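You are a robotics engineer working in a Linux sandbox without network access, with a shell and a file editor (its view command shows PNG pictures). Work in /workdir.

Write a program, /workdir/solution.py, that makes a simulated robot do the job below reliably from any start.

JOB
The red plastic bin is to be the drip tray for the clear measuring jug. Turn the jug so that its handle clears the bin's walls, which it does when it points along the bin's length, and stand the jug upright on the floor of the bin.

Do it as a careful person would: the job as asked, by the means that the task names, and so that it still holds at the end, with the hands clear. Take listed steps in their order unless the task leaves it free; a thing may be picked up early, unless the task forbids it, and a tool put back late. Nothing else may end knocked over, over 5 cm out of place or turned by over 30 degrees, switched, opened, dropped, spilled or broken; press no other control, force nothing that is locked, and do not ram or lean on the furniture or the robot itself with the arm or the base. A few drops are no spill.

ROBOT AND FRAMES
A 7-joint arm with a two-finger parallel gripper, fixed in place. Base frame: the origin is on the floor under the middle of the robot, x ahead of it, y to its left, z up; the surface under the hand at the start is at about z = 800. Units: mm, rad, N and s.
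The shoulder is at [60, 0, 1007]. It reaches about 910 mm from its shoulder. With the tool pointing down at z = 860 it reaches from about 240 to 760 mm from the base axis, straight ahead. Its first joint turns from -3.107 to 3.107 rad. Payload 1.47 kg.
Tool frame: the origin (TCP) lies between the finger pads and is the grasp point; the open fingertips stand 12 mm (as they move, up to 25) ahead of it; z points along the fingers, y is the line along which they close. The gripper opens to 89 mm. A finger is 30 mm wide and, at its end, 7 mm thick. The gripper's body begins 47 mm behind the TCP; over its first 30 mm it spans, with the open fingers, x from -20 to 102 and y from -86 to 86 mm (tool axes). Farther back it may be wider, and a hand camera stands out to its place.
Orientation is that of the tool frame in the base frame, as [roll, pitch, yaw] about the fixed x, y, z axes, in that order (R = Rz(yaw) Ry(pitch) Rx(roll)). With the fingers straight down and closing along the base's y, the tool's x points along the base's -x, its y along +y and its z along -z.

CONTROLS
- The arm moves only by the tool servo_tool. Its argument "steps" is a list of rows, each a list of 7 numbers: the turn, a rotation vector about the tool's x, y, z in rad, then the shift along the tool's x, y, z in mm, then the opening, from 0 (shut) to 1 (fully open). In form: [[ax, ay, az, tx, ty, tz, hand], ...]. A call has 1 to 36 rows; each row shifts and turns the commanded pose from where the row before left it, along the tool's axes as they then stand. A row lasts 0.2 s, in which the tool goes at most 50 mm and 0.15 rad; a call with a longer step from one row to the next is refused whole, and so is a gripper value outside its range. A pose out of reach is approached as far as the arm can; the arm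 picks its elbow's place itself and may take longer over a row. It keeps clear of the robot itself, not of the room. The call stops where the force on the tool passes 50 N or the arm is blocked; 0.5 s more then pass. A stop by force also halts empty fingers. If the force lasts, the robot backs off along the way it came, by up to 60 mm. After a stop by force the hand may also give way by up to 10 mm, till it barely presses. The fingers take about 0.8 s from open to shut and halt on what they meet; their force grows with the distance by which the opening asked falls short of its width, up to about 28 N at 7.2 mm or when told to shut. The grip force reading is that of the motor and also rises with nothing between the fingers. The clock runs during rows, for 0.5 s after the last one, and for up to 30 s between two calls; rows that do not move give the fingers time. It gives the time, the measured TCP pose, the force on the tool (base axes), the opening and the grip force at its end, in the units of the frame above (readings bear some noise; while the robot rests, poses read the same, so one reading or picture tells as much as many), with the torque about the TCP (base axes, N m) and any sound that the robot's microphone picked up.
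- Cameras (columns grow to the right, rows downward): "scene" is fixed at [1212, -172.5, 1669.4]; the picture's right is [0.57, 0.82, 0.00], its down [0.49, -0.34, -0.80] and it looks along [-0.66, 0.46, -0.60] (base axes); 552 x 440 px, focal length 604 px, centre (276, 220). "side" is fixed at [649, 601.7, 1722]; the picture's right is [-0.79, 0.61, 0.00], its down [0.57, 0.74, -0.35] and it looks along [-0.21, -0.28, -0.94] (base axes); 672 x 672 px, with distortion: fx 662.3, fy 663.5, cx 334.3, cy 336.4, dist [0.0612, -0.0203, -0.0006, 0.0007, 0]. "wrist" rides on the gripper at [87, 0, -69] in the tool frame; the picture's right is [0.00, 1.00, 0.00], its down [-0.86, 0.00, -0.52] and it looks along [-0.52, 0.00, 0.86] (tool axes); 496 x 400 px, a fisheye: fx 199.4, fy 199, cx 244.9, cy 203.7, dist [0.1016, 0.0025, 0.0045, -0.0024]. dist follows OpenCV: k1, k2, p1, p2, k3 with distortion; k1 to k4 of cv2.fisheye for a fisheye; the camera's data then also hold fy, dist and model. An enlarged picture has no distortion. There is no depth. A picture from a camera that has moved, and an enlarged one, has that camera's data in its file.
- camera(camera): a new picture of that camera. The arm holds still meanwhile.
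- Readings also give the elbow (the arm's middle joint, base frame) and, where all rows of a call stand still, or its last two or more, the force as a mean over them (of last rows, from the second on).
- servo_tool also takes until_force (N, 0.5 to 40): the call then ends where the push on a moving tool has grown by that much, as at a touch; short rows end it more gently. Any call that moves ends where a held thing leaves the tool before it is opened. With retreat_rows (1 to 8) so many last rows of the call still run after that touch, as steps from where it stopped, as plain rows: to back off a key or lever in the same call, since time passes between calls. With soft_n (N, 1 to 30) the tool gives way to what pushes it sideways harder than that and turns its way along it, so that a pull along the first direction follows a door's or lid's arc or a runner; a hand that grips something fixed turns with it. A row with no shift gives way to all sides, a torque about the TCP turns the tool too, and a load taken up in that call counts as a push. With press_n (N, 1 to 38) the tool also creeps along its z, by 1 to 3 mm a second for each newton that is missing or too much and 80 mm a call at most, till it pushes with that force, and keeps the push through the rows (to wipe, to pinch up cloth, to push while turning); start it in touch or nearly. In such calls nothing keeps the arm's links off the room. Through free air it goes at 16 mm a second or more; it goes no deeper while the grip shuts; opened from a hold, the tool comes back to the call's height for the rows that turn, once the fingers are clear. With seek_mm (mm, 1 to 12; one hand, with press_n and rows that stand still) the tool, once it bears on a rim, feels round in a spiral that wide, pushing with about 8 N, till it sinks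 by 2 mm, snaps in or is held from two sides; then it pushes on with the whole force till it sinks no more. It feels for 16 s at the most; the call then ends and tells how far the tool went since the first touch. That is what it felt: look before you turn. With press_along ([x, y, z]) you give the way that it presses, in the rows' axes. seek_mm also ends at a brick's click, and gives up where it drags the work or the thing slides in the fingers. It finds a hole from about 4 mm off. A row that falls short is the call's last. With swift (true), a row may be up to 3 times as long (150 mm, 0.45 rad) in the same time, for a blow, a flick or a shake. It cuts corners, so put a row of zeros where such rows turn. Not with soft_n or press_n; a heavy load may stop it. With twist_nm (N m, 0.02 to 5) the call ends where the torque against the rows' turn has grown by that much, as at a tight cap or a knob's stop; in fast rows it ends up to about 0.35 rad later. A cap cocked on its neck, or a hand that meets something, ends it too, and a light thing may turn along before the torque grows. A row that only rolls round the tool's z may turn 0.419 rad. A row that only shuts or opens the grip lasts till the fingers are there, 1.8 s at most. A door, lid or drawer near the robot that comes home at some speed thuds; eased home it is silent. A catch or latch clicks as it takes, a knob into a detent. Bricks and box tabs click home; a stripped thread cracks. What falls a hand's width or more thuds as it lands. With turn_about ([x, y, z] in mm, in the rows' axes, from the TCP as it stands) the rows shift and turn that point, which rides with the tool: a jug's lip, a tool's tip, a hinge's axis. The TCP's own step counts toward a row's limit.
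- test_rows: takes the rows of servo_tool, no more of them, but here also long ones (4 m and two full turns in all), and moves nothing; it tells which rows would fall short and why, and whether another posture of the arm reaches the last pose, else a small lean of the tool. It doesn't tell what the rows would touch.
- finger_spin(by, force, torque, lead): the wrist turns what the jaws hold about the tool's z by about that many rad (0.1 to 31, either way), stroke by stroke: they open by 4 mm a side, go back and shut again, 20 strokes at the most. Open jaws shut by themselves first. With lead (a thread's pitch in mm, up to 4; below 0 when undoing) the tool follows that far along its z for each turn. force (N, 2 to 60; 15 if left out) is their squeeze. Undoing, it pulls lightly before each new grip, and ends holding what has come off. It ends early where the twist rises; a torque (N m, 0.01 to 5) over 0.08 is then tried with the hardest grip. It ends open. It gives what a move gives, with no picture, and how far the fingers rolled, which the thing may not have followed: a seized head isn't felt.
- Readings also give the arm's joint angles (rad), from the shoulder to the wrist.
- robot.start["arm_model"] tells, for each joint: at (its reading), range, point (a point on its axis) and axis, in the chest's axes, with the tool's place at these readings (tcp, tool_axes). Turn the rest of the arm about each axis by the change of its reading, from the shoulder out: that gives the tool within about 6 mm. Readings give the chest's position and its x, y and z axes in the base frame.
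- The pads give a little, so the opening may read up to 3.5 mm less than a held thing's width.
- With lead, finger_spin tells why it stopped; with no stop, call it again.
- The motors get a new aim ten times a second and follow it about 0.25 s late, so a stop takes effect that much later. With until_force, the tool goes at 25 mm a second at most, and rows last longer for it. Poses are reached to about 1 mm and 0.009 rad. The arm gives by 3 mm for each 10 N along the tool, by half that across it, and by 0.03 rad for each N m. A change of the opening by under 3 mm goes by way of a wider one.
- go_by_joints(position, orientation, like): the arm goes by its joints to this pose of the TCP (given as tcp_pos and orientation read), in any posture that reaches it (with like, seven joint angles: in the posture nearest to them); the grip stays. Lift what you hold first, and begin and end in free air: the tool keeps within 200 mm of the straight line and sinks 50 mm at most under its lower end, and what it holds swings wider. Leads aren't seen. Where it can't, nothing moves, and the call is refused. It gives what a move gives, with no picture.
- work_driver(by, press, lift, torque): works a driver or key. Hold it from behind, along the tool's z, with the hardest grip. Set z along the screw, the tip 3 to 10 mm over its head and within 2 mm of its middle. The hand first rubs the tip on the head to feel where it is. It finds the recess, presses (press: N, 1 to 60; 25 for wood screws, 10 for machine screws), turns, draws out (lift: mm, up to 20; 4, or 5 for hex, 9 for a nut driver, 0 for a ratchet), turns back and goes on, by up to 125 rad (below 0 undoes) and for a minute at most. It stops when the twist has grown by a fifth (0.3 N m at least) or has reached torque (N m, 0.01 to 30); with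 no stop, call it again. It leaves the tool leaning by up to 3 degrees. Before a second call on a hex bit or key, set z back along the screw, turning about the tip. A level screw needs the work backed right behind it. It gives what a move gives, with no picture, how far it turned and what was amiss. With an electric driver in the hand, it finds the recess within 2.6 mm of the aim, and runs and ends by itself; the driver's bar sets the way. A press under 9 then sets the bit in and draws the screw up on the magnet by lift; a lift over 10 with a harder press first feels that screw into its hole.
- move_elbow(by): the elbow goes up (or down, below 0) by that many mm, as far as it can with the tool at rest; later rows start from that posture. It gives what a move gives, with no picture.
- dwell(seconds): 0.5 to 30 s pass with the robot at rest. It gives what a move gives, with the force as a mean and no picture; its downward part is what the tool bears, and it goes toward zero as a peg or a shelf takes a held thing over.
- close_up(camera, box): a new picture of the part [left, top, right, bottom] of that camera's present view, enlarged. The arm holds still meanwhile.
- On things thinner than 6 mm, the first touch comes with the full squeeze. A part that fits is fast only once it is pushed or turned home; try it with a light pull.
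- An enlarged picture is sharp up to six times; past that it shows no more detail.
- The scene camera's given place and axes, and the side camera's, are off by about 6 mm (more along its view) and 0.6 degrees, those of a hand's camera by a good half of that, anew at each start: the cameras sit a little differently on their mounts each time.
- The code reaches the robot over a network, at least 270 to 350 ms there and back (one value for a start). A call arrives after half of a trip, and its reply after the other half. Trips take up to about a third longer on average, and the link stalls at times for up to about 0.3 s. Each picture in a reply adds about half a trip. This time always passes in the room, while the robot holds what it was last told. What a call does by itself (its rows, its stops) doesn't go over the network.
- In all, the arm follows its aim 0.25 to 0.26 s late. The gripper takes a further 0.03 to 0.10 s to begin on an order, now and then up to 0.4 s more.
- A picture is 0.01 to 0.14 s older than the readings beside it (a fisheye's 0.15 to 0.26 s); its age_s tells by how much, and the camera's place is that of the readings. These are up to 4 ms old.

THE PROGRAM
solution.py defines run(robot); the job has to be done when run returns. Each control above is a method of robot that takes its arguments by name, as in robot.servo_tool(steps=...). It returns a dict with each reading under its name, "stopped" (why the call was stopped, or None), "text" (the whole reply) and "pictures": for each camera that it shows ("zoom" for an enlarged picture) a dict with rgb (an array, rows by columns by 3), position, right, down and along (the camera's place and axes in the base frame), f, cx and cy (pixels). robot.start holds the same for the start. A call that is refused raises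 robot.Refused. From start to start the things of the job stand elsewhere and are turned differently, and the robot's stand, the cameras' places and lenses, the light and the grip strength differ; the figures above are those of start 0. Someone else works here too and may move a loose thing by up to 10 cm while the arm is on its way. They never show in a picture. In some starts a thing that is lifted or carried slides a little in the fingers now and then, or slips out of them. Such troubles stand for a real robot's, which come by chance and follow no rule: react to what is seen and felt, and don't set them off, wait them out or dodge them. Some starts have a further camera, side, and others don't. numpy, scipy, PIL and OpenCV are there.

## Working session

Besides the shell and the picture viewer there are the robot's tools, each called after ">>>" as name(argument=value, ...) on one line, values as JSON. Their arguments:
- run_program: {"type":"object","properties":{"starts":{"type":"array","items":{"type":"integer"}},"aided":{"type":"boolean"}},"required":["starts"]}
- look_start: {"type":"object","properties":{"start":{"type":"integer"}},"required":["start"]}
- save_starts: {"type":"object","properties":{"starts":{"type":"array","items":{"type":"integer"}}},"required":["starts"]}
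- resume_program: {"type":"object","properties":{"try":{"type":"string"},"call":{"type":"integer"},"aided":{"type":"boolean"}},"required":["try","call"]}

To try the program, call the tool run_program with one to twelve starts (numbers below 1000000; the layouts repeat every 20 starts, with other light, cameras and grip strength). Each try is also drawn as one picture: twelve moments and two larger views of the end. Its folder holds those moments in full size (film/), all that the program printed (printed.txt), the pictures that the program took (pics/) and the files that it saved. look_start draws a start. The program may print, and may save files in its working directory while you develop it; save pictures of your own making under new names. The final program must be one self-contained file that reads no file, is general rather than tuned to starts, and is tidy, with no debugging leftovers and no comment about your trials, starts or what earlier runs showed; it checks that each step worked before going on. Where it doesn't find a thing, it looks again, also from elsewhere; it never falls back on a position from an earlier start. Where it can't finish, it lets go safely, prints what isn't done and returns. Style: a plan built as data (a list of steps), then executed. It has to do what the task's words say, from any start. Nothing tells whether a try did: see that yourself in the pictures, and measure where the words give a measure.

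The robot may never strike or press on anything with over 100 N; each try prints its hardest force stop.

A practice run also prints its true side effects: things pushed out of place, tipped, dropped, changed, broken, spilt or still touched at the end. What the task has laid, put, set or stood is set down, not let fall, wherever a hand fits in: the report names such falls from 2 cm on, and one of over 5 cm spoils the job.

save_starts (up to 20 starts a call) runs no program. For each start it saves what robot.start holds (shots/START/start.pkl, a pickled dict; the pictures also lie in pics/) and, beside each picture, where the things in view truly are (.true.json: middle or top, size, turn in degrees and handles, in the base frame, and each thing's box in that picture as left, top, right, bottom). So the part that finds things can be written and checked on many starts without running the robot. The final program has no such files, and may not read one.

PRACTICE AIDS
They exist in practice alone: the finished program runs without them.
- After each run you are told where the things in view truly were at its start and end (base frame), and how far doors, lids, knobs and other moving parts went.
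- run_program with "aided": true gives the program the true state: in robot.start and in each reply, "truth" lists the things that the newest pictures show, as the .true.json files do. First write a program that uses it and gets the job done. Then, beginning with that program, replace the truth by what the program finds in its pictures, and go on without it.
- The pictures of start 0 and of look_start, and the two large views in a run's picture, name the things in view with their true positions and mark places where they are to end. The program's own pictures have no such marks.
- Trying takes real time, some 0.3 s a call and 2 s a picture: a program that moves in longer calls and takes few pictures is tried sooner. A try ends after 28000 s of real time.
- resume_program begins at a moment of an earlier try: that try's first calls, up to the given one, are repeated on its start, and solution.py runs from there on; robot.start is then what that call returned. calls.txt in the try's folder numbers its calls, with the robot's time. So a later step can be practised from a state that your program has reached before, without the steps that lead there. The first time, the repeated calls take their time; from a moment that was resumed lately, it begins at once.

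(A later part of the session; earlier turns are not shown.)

View /workdir/runs/023_start210/film.png

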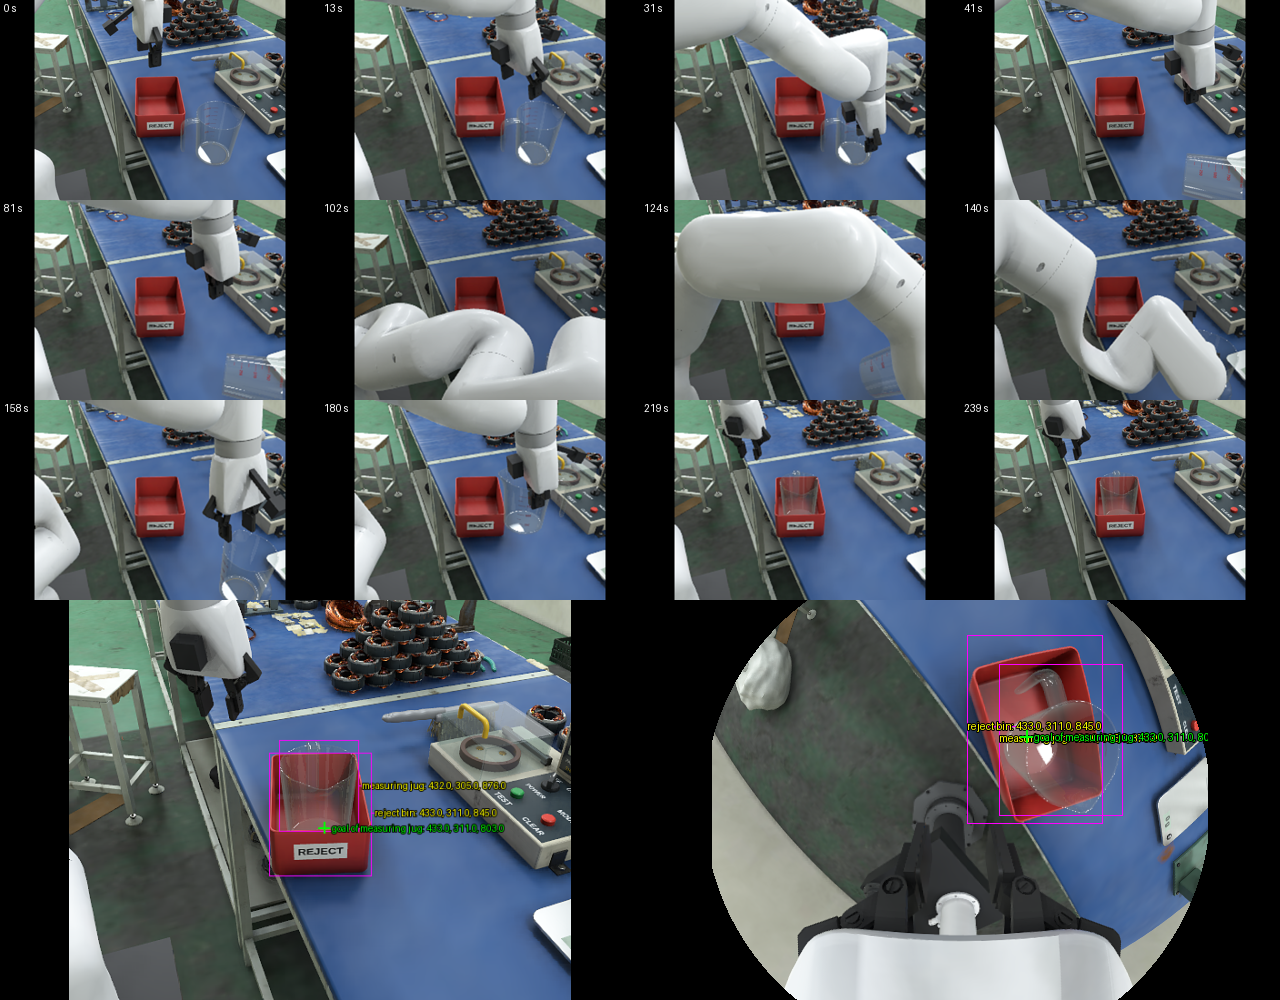

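View /workdir/runs/023_start211/film.png

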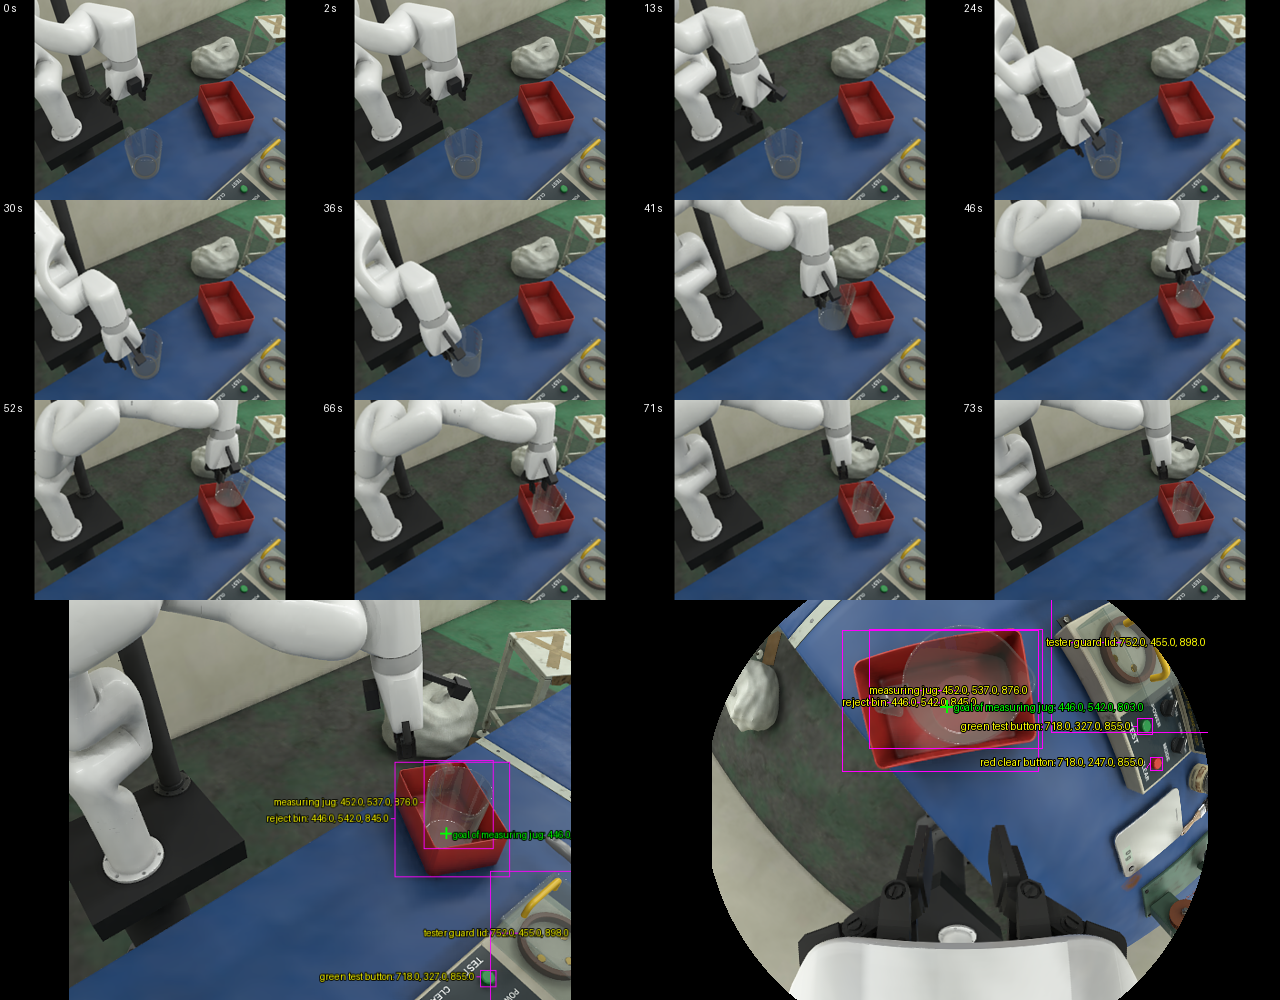

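>>> run_program(starts=[212,213,214,215,216,217,218,219], aided=false)

```text
start 212: the program ran to its end; ended at 68 s after 29 calls; force stops 0; side effects: none; picture: runs/024_start212/film.png
truly, at the start (base frame, mm): measuring jug middle [532.0, -66.0, 872.0], turned 120.0 degrees; reject bin top [491.0, 262.0, 803.0], turned 136.0 degrees; reject bin middle [491.0, 262.0, 845.0], turned 136.0 degrees; red clear button middle [768.0, 197.0, 855.0], slid to -0.0 (shut 0.0, open 4.0); green test button middle [768.0, 277.0, 855.0], slid to -0.0 (shut 0.0, open 4.0); bench scale tare button middle [664.0, -70.0, 819.0], slid to -0.0 (shut 0.0, open 2.0)
truly, at the end (base frame, mm): measuring jug middle [494.0, 266.0, 876.0], turned -138.0 degrees; reject bin top [491.0, 262.0, 803.0], turned 136.0 degrees; reject bin middle [491.0, 262.0, 845.0], turned 136.0 degrees; red clear button middle [768.0, 197.0, 855.0], slid to -0.0 (shut 0.0, open 4.0); green test button middle [768.0, 277.0, 855.0], slid to -0.0 (shut 0.0, open 4.0); tester guard lid middle [802.0, 405.0, 898.0], turned to -0.0 degrees (shut 0.0, open 92.0); tester mode dial middle [838.0, 197.0, 859.0], turned to -35.0 degrees (shut -35.0, open 35.0); tester power dial middle [838.0, 277.0, 859.0], turned to -35.0 degrees (shut -35.0, open 35.0)
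truly, parts that move: red clear button slides from 0 (shut) to 4 (open) mm: -0 at the start, -0 to -0 on the way, -0 at the end; green test button slides from 0 (shut) to 4 (open) mm: -0 at the start, -0 to -0 on the way, -0 at the end; bench scale tare button slides from 0 (shut) to 2 (open) mm: -0 at the start, -0 to -0 on the way, -0 at the end; coil former turns from 0 (shut) to 360 (open) degrees: 0 at the start, 0 to 0 on the way, 0 at the end; counter reset button slides from 0 (shut) to 4 (open) mm: -0 at the start, -0 to -0 on the way, -0 at the end; winder crank turns from 0 (shut) to 360 (open) degrees: 0 at the start, 0 to 0 on the way, 0 at the end; tester mode dial turns from -35 (shut) to 35 (open) degrees: -35 at the start, -35 to -35 on the way, -35 at the end; tester guard lid turns from 0 (shut) to 92 (open) degrees: -0 at the start, -0 to -0 on the way, -0 at the end
Moving the jug into the bin.
Done: the jug stands in the bin, its handle along the bin's length.

start 213: the program ran to its end; ended at 97 s after 41 calls; force stops 0; side effects: none; picture: runs/024_start213/film.png
truly, at the start (base frame, mm): measuring jug middle [502.0, -55.0, 872.0], turned 97.0 degrees; reject bin top [467.0, 542.0, 803.0], turned -47.0 degrees; bench scale tare button middle [664.0, -70.0, 819.0], slid to -0.0 (shut 0.0, open 2.0); bench scale middle [750.0, -15.0, 809.0], turned -90.0 degrees; red clear button middle [768.0, 197.0, 855.0], slid to -0.0 (shut 0.0, open 4.0); green test button middle [768.0, 277.0, 855.0], slid to -0.0 (shut 0.0, open 4.0); coil former middle [750.0, -285.0, 930.0], turned to 0.0 degrees (shut 0.0, open 360.0); tester mode dial middle [838.0, 197.0, 859.0], turned to -35.0 degrees (shut -35.0, open 35.0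)
truly, at the end (base frame, mm): measuring jug middle [471.0, 544.0, 876.0], turned -138.0 degrees; reject bin top [467.0, 542.0, 803.0], turned -47.0 degrees; reject bin middle [467.0, 542.0, 845.0], turned -47.0 degrees
truly, parts that move: bench scale tare button slides from 0 (shut) to 2 (open) mm: -0 at the start, -0 to -0 on the way, -0 at the end; red clear button slides from 0 (shut) to 4 (open) mm: -0 at the start, -0 to -0 on the way, -0 at the end; green test button slides from 0 (shut) to 4 (open) mm: -0 at the start, -0 to -0 on the way, -0 at the end; coil former turns from 0 (shut) to 360 (open) degrees: 0 at the start, 0 to 0 on the way, 0 at the end; tester mode dial turns from -35 (shut) to 35 (open) degrees: -35 at the start, -35 to -35 on the way, -35 at the end; counter reset button slides from 0 (shut) to 4 (open) mm: -0 at the start, -0 to -0 on the way, -0 at the end; winder crank turns from 0 (shut) to 360 (open) degrees: 0 at the start, 0 to 0 on the way, 0 at the end; tester guard lid turns from 0 (shut) to 92 (open) degrees: -0 at the start, -0 to -0 on the way, -0 at the end
Moving the jug into the bin.
Could not bring the hand to the jug: the jug is not seen where it was.
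Moving the jug into the bin.
Done: the jug stands in the bin, its handle along the bin's length.

start 214: the program ran to its end; ended at 69 s after 29 calls; force stops 0; side effects: none; picture: runs/024_start214/film.png
truly, at the start (base frame, mm): measuring jug middle [404.0, -52.0, 872.0], turned 103.0 degrees; reject bin top [488.0, 215.0, 803.0], turned -3.0 degrees; reject bin middle [488.0, 215.0, 845.0], turned -3.0 degrees; bench scale tare button middle [664.0, -70.0, 819.0], slid to -0.0 (shut 0.0, open 2.0); bench scale middle [750.0, -15.0, 809.0], turned -90.0 degrees; coil former middle [750.0, -285.0, 930.0], turned to 0.0 degrees (shut 0.0, open 360.0); red clear button middle [768.0, 197.0, 855.0], slid to -0.0 (shut 0.0, open 4.0)
truly, at the end (base frame, mm): measuring jug middle [490.0, 210.0, 876.0], turned 86.0 degrees; reject bin top [488.0, 215.0, 803.0], turned -3.0 degrees; reject bin middle [488.0, 215.0, 845.0], turned -3.0 degrees; red clear button middle [768.0, 197.0, 855.0], slid to -0.0 (shut 0.0, open 4.0); bench scale tare button middle [664.0, -70.0, 819.0], slid to -0.0 (shut 0.0, open 2.0); green test button middle [768.0, 277.0, 855.0], slid to -0.0 (shut 0.0, open 4.0); bench scale middle [750.0, -15.0, 809.0], turned -90.0 degrees
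truly, parts that move: bench scale tare button slides from 0 (shut) to 2 (open) mm: -0 at the start, -0 to -0 on the way, -0 at the end; coil former turns from 0 (shut) to 360 (open) degrees: 0 at the start, 0 to 0 on the way, 0 at the end; red clear button slides from 0 (shut) to 4 (open) mm: -0 at the start, -0 to -0 on the way, -0 at the end; counter reset button slides from 0 (shut) to 4 (open) mm: -0 at the start, -0 to -0 on the way, -0 at the end; green test button slides from 0 (shut) to 4 (open) mm: -0 at the start, -0 to -0 on the way, -0 at the end; tester mode dial turns from -35 (shut) to 35 (open) degrees: -35 at the start, -35 to -35 on the way, -35 at the end; tester power dial turns from -35 (shut) to 35 (open) degrees: -35 at the start, -35 to -35 on the way, -35 at the end; tester guard lid turns from 0 (shut) to 92 (open) degrees: -0 at the start, -0 to -0 on the way, -0 at the end
Moving the jug into the bin.
Done: the jug stands in the bin, its handle along the bin's length.

start 215: the program ran to its end; ended at 75 s after 31 calls; force stops 0; side effects: none; picture: runs/024_start215/film.png
truly, at the start (base frame, mm): measuring jug middle [583.0, -74.0, 872.0], turned -96.0 degrees; reject bin top [528.0, 436.0, 803.0], turned 136.0 degrees
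truly, at the end (base frame, mm): measuring jug middle [527.0, 434.0, 876.0], turned 43.0 degrees; reject bin top [528.0, 436.0, 803.0], turned 136.0 degrees; reject bin middle [528.0, 436.0, 845.0], turned 136.0 degrees; green test button middle [818.0, 277.0, 855.0], slid to -0.0 (shut 0.0, open 4.0); tester guard lid middle [852.0, 405.0, 898.0], turned to -0.0 degrees (shut 0.0, open 92.0); red clear button middle [818.0, 197.0, 855.0], slid to -0.0 (shut 0.0, open 4.0)
truly, parts that move: bench scale tare button slides from 0 (shut) to 2 (open) mm: -0 at the start, -0 to -0 on the way, -0 at the end; coil former turns from 0 (shut) to 360 (open) degrees: 0 at the start, 0 to 0 on the way, 0 at the end; counter reset button slides from 0 (shut) to 4 (open) mm: -0 at the start, -0 to -0 on the way, -0 at the end; red clear button slides from 0 (shut) to 4 (open) mm: -0 at the start, -0 to -0 on the way, -0 at the end; tester mode dial turns from -35 (shut) to 35 (open) degrees: -35 at the start, -35 to -35 on the way, -35 at the end; green test button slides from 0 (shut) to 4 (open) mm: -0 at the start, -0 to -0 on the way, -0 at the end; tester power dial turns from -35 (shut) to 35 (open) degrees: -35 at the start, -35 to -35 on the way, -35 at the end; tester guard lid turns from 0 (shut) to 92 (open) degrees: -0 at the start, -0 to -0 on the way, -0 at the end
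Moving the jug into the bin.
Done: the jug stands in the bin, its handle along the bin's length.

start 216: the program ran to its end; ended at 68 s after 30 calls; force stops 0; side effects: none; picture: runs/024_start216/film.png
truly, at the start (base frame, mm): measuring jug middle [482.0, -21.0, 872.0], turned -72.0 degrees; reject bin top [476.0, 475.0, 803.0], turned 29.0 degrees; reject bin middle [476.0, 475.0, 845.0], turned 29.0 degrees; green test button middle [768.0, 227.0, 855.0], slid to -0.0 (shut 0.0, open 4.0); red clear button middle [768.0, 147.0, 855.0], slid to -0.0 (shut 0.0, open 4.0); tester guard lid middle [802.0, 355.0, 898.0], turned to -0.0 degrees (shut 0.0, open 92.0); tester power dial middle [838.0, 227.0, 859.0], turned to -35.0 degrees (shut -35.0, open 35.0); tester mode dial middle [838.0, 147.0, 859.0], turned to -35.0 degrees (shut -35.0, open 35.0)
truly, at the end (base frame, mm): measuring jug middle [472.0, 478.0, 876.0], turned -59.0 degrees; reject bin top [476.0, 475.0, 803.0], turned 29.0 degrees; reject bin middle [476.0, 475.0, 845.0], turned 29.0 degrees; tester guard lid middle [802.0, 355.0, 898.0], turned to -0.0 degrees (shut 0.0, open 92.0)
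truly, parts that move: green test button slides from 0 (shut) to 4 (open) mm: -0 at the start, -0 to -0 on the way, -0 at the end; red clear button slides from 0 (shut) to 4 (open) mm: -0 at the start, -0 to -0 on the way, -0 at the end; tester guard lid turns from 0 (shut) to 92 (open) degrees: -0 at the start, -0 to -0 on the way, -0 at the end; tester power dial turns from -35 (shut) to 35 (open) degrees: -35 at the start, -35 to -35 on the way, -35 at the end; tester mode dial turns from -35 (shut) to 35 (open) degrees: -35 at the start, -35 to -35 on the way, -35 at the end; bench scale tare button slides from 0 (shut) to 2 (open) mm: -0 at the start, -0 to -0 on the way, -0 at the end; coil former turns from 0 (shut) to 360 (open) degrees: 0 at the start, 0 to 0 on the way, 0 at the end
Moving the jug into the bin.
Done: the jug stands in the bin, its handle along the bin's length.

start 217: the program ran to its end; ended at 69 s after 29 calls; force stops 0; side effects: none; picture: runs/024_start217/film.png
truly, at the start (base frame, mm): measuring jug middle [491.0, -215.0, 872.0], turned 122.0 degrees; reject bin top [607.0, 164.0, 803.0], turned 156.0 degrees; bench scale tare button middle [664.0, -120.0, 819.0], slid to -0.0 (shut 0.0, open 2.0); coil former middle [750.0, -335.0, 930.0], turned to 0.0 degrees (shut 0.0, open 360.0); counter reset button middle [750.0, -420.0, 980.0], slid to -0.0 (shut 0.0, open 4.0)
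truly, at the end (base frame, mm): measuring jug middle [606.0, 167.0, 876.0], turned -112.0 degrees; reject bin top [607.0, 164.0, 803.0], turned 156.0 degrees; reject bin middle [607.0, 164.0, 845.0], turned 156.0 degrees; red clear button middle [768.0, 147.0, 855.0], slid to -0.0 (shut 0.0, open 4.0); green test button middle [768.0, 227.0, 855.0], slid to -0.0 (shut 0.0, open 4.0); tester mode dial middle [838.0, 147.0, 859.0], turned to -35.0 degrees (shut -35.0, open 35.0); tester guard lid middle [802.0, 355.0, 898.0], turned to -0.0 degrees (shut 0.0, open 92.0); tester power dial middle [838.0, 227.0, 859.0], turned to -35.0 degrees (shut -35.0, open 35.0); bench scale tare button middle [664.0, -120.0, 819.0], slid to -0.0 (shut 0.0, open 2.0); bench scale middle [750.0, -65.0, 809.0], turned -90.0 degrees
truly, parts that move: bench scale tare button slides from 0 (shut) to 2 (open) mm: -0 at the start, -0 to -0 on the way, -0 at the end; coil former turns from 0 (shut) to 360 (open) degrees: 0 at the start, 0 to 0 on the way, 0 at the end; counter reset button slides from 0 (shut) to 4 (open) mm: -0 at the start, -0 to -0 on the way, -0 at the end; winder crank turns from 0 (shut) to 360 (open) degrees: 0 at the start, 0 to 0 on the way, 0 at the end; red clear button slides from 0 (shut) to 4 (open) mm: -0 at the start, -0 to -0 on the way, -0 at the end; feed spool turns from 0 (shut) to 360 (open) degrees: 0 at the start, 0 to 0 on the way, 0 at the end; green test button slides from 0 (shut) to 4 (open) mm: -0 at the start, -0 to -0 on the way, -0 at the end; tester mode dial turns from -35 (shut) to 35 (open) degrees: -35 at the start, -35 to -35 on the way, -35 at the end
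Moving the jug into the bin.
Done: the jug stands in the bin, its handle along the bin's length.

start 218: the program ran to its end; ended at 68 s after 29 calls; force stops 0; side effects: none; picture: runs/024_start218/film.png
truly, at the start (base frame, mm): measuring jug middle [499.0, -19.0, 872.0], turned -118.0 degrees; reject bin top [529.0, 316.0, 803.0], turned -87.0 degrees; bench scale tare button middle [664.0, -70.0, 819.0], slid to -0.0 (shut 0.0, open 2.0); reject bin middle [529.0, 316.0, 845.0], turned -87.0 degrees; bench scale middle [750.0, -15.0, 809.0], turned -90.0 degrees
truly, at the end (base frame, mm): measuring jug middle [532.0, 314.0, 876.0], turned 176.0 degrees; reject bin top [529.0, 316.0, 803.0], turned -87.0 degrees; reject bin middle [529.0, 316.0, 845.0], turned -87.0 degrees; green test button middle [768.0, 277.0, 855.0], slid to -0.0 (shut 0.0, open 4.0); red clear button middle [768.0, 197.0, 855.0], slid to -0.0 (shut 0.0, open 4.0); tester guard lid middle [802.0, 405.0, 898.0], turned to -0.0 degrees (shut 0.0, open 92.0); tester power dial middle [838.0, 277.0, 859.0], turned to -35.0 degrees (shut -35.0, open 35.0); tester mode dial middle [838.0, 197.0, 859.0], turned to -35.0 degrees (shut -35.0, open 35.0)
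truly, parts that move: bench scale tare button slides from 0 (shut) to 2 (open) mm: -0 at the start, -0 to -0 on the way, -0 at the end; coil former turns from 0 (shut) to 360 (open) degrees: 0 at the start, 0 to 0 on the way, 0 at the end; red clear button slides from 0 (shut) to 4 (open) mm: -0 at the start, -0 to -0 on the way, -0 at the end; tester mode dial turns from -35 (shut) to 35 (open) degrees: -35 at the start, -35 to -35 on the way, -35 at the end; green test button slides from 0 (shut) to 4 (open) mm: -0 at the start, -0 to -0 on the way, -0 at the end; tester power dial turns from -35 (shut) to 35 (open) degrees: -35 at the start, -35 to -35 on the way, -35 at the end; tester guard lid turns from 0 (shut) to 92 (open) degrees: -0 at the start, -0 to -0 on the way, -0 at the end
Moving the jug into the bin.
Done: the jug stands in the bin, its handle along the bin's length.

start 219: the program ran to its end; ended at 83 s after 37 calls; force stops 0; side effects: none; picture: runs/024_start219/film.png
truly, at the start (base frame, mm): measuring jug middle [450.0, -66.0, 872.0], turned 33.0 degrees; reject bin top [440.0, 549.0, 803.0], turned -80.0 degrees; bench scale tare button middle [614.0, -20.0, 819.0], slid to -0.0 (shut 0.0, open 2.0); bench scale middle [700.0, 35.0, 809.0], turned -90.0 degrees; red clear button middle [718.0, 247.0, 855.0], slid to -0.0 (shut 0.0, open 4.0)
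truly, at the end (base frame, mm): measuring jug middle [436.0, 547.0, 876.0], turned 13.0 degrees; reject bin top [440.0, 549.0, 803.0], turned -80.0 degrees; reject bin middle [440.0, 549.0, 845.0], turned -80.0 degrees; tester guard lid middle [752.0, 455.0, 898.0], turned to -0.0 degrees (shut 0.0, open 92.0); green test button middle [718.0, 327.0, 855.0], slid to -0.0 (shut 0.0, open 4.0)
truly, parts that move: bench scale tare button slides from 0 (shut) to 2 (open) mm: -0 at the start, -0 to -0 on the way, -0 at the end; red clear button slides from 0 (shut) to 4 (open) mm: -0 at the start, -0 to -0 on the way, -0 at the end; coil former turns from 0 (shut) to 360 (open) degrees: 0 at the start, 0 to 0 on the way, 0 at the end; counter reset button slides from 0 (shut) to 4 (open) mm: -0 at the start, -0 to -0 on the way, -0 at the end; winder crank turns from 0 (shut) to 360 (open) degrees: 0 at the start, 0 to 0 on the way, 0 at the end; tester mode dial turns from -35 (shut) to 35 (open) degrees: -35 at the start, -35 to -35 on the way, -35 at the end; green test button slides from 0 (shut) to 4 (open) mm: -0 at the start, -0 to -0 on the way, -0 at the end; feed spool turns from 0 (shut) to 360 (open) degrees: 0 at the start, 0 to 0 on the way, 0 at the end
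Moving the jug into the bin.
Could not bring the hand to the jug: the jug is not seen where it was.
Moving the jug into the bin.
Done: the jug stands in the bin, its handle along the bin's length.
```

```bash
cd /workdir && grep -c "DEV ONLY\|pickle\|truth" solution.py; wc -l solution.py; cat dev/p[0-9]_*.py | cmp - solution.py && echo same; python3 - <<'E'
import cv2,glob,numpy as np
ims=[]
for d in sorted(glob.glob('/workdir/runs/02[34]_start2*/film.png')):
    im=cv2.imread(d)[600:,712:1208]; im=cv2.resize(im,(298,240),interpolation=cv2.INTER_AREA)
    cv2.putText(im,d.split('start')[1][:3],(3,18),0,0.6,(255,255,255),2); ims.append(im)
cv2.imwrite('/tmp/ends.png',np.vstack([np.hstack(ims[i:i+5]) for i in range(0,20,5)]))
E
```

```text
0
1097 solution.py
same
```

View /tmp/ends.png

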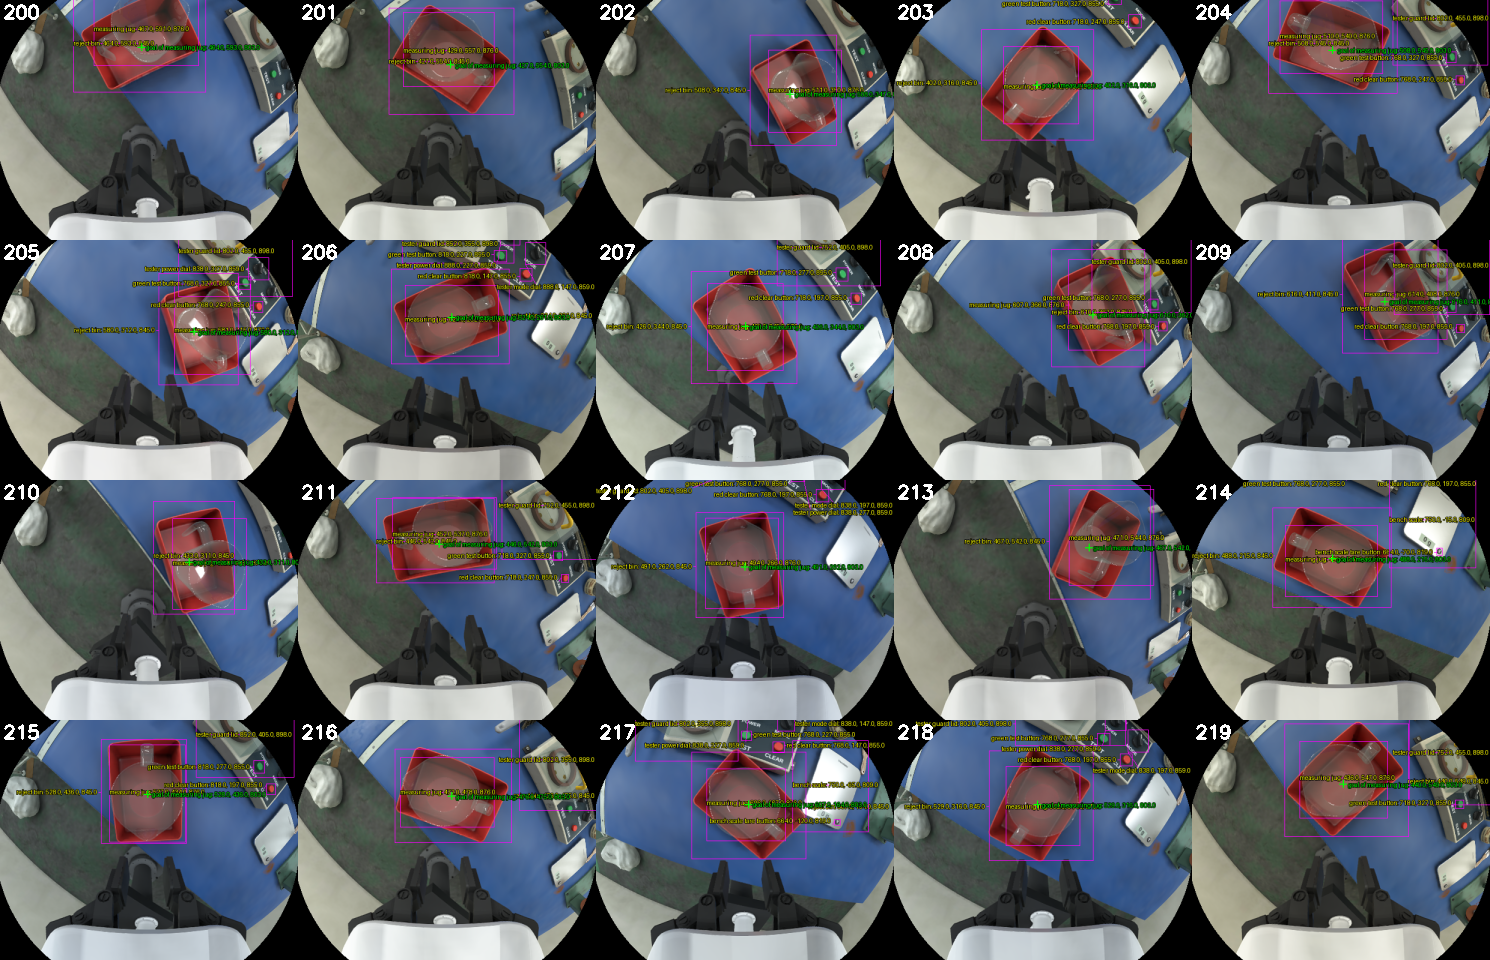

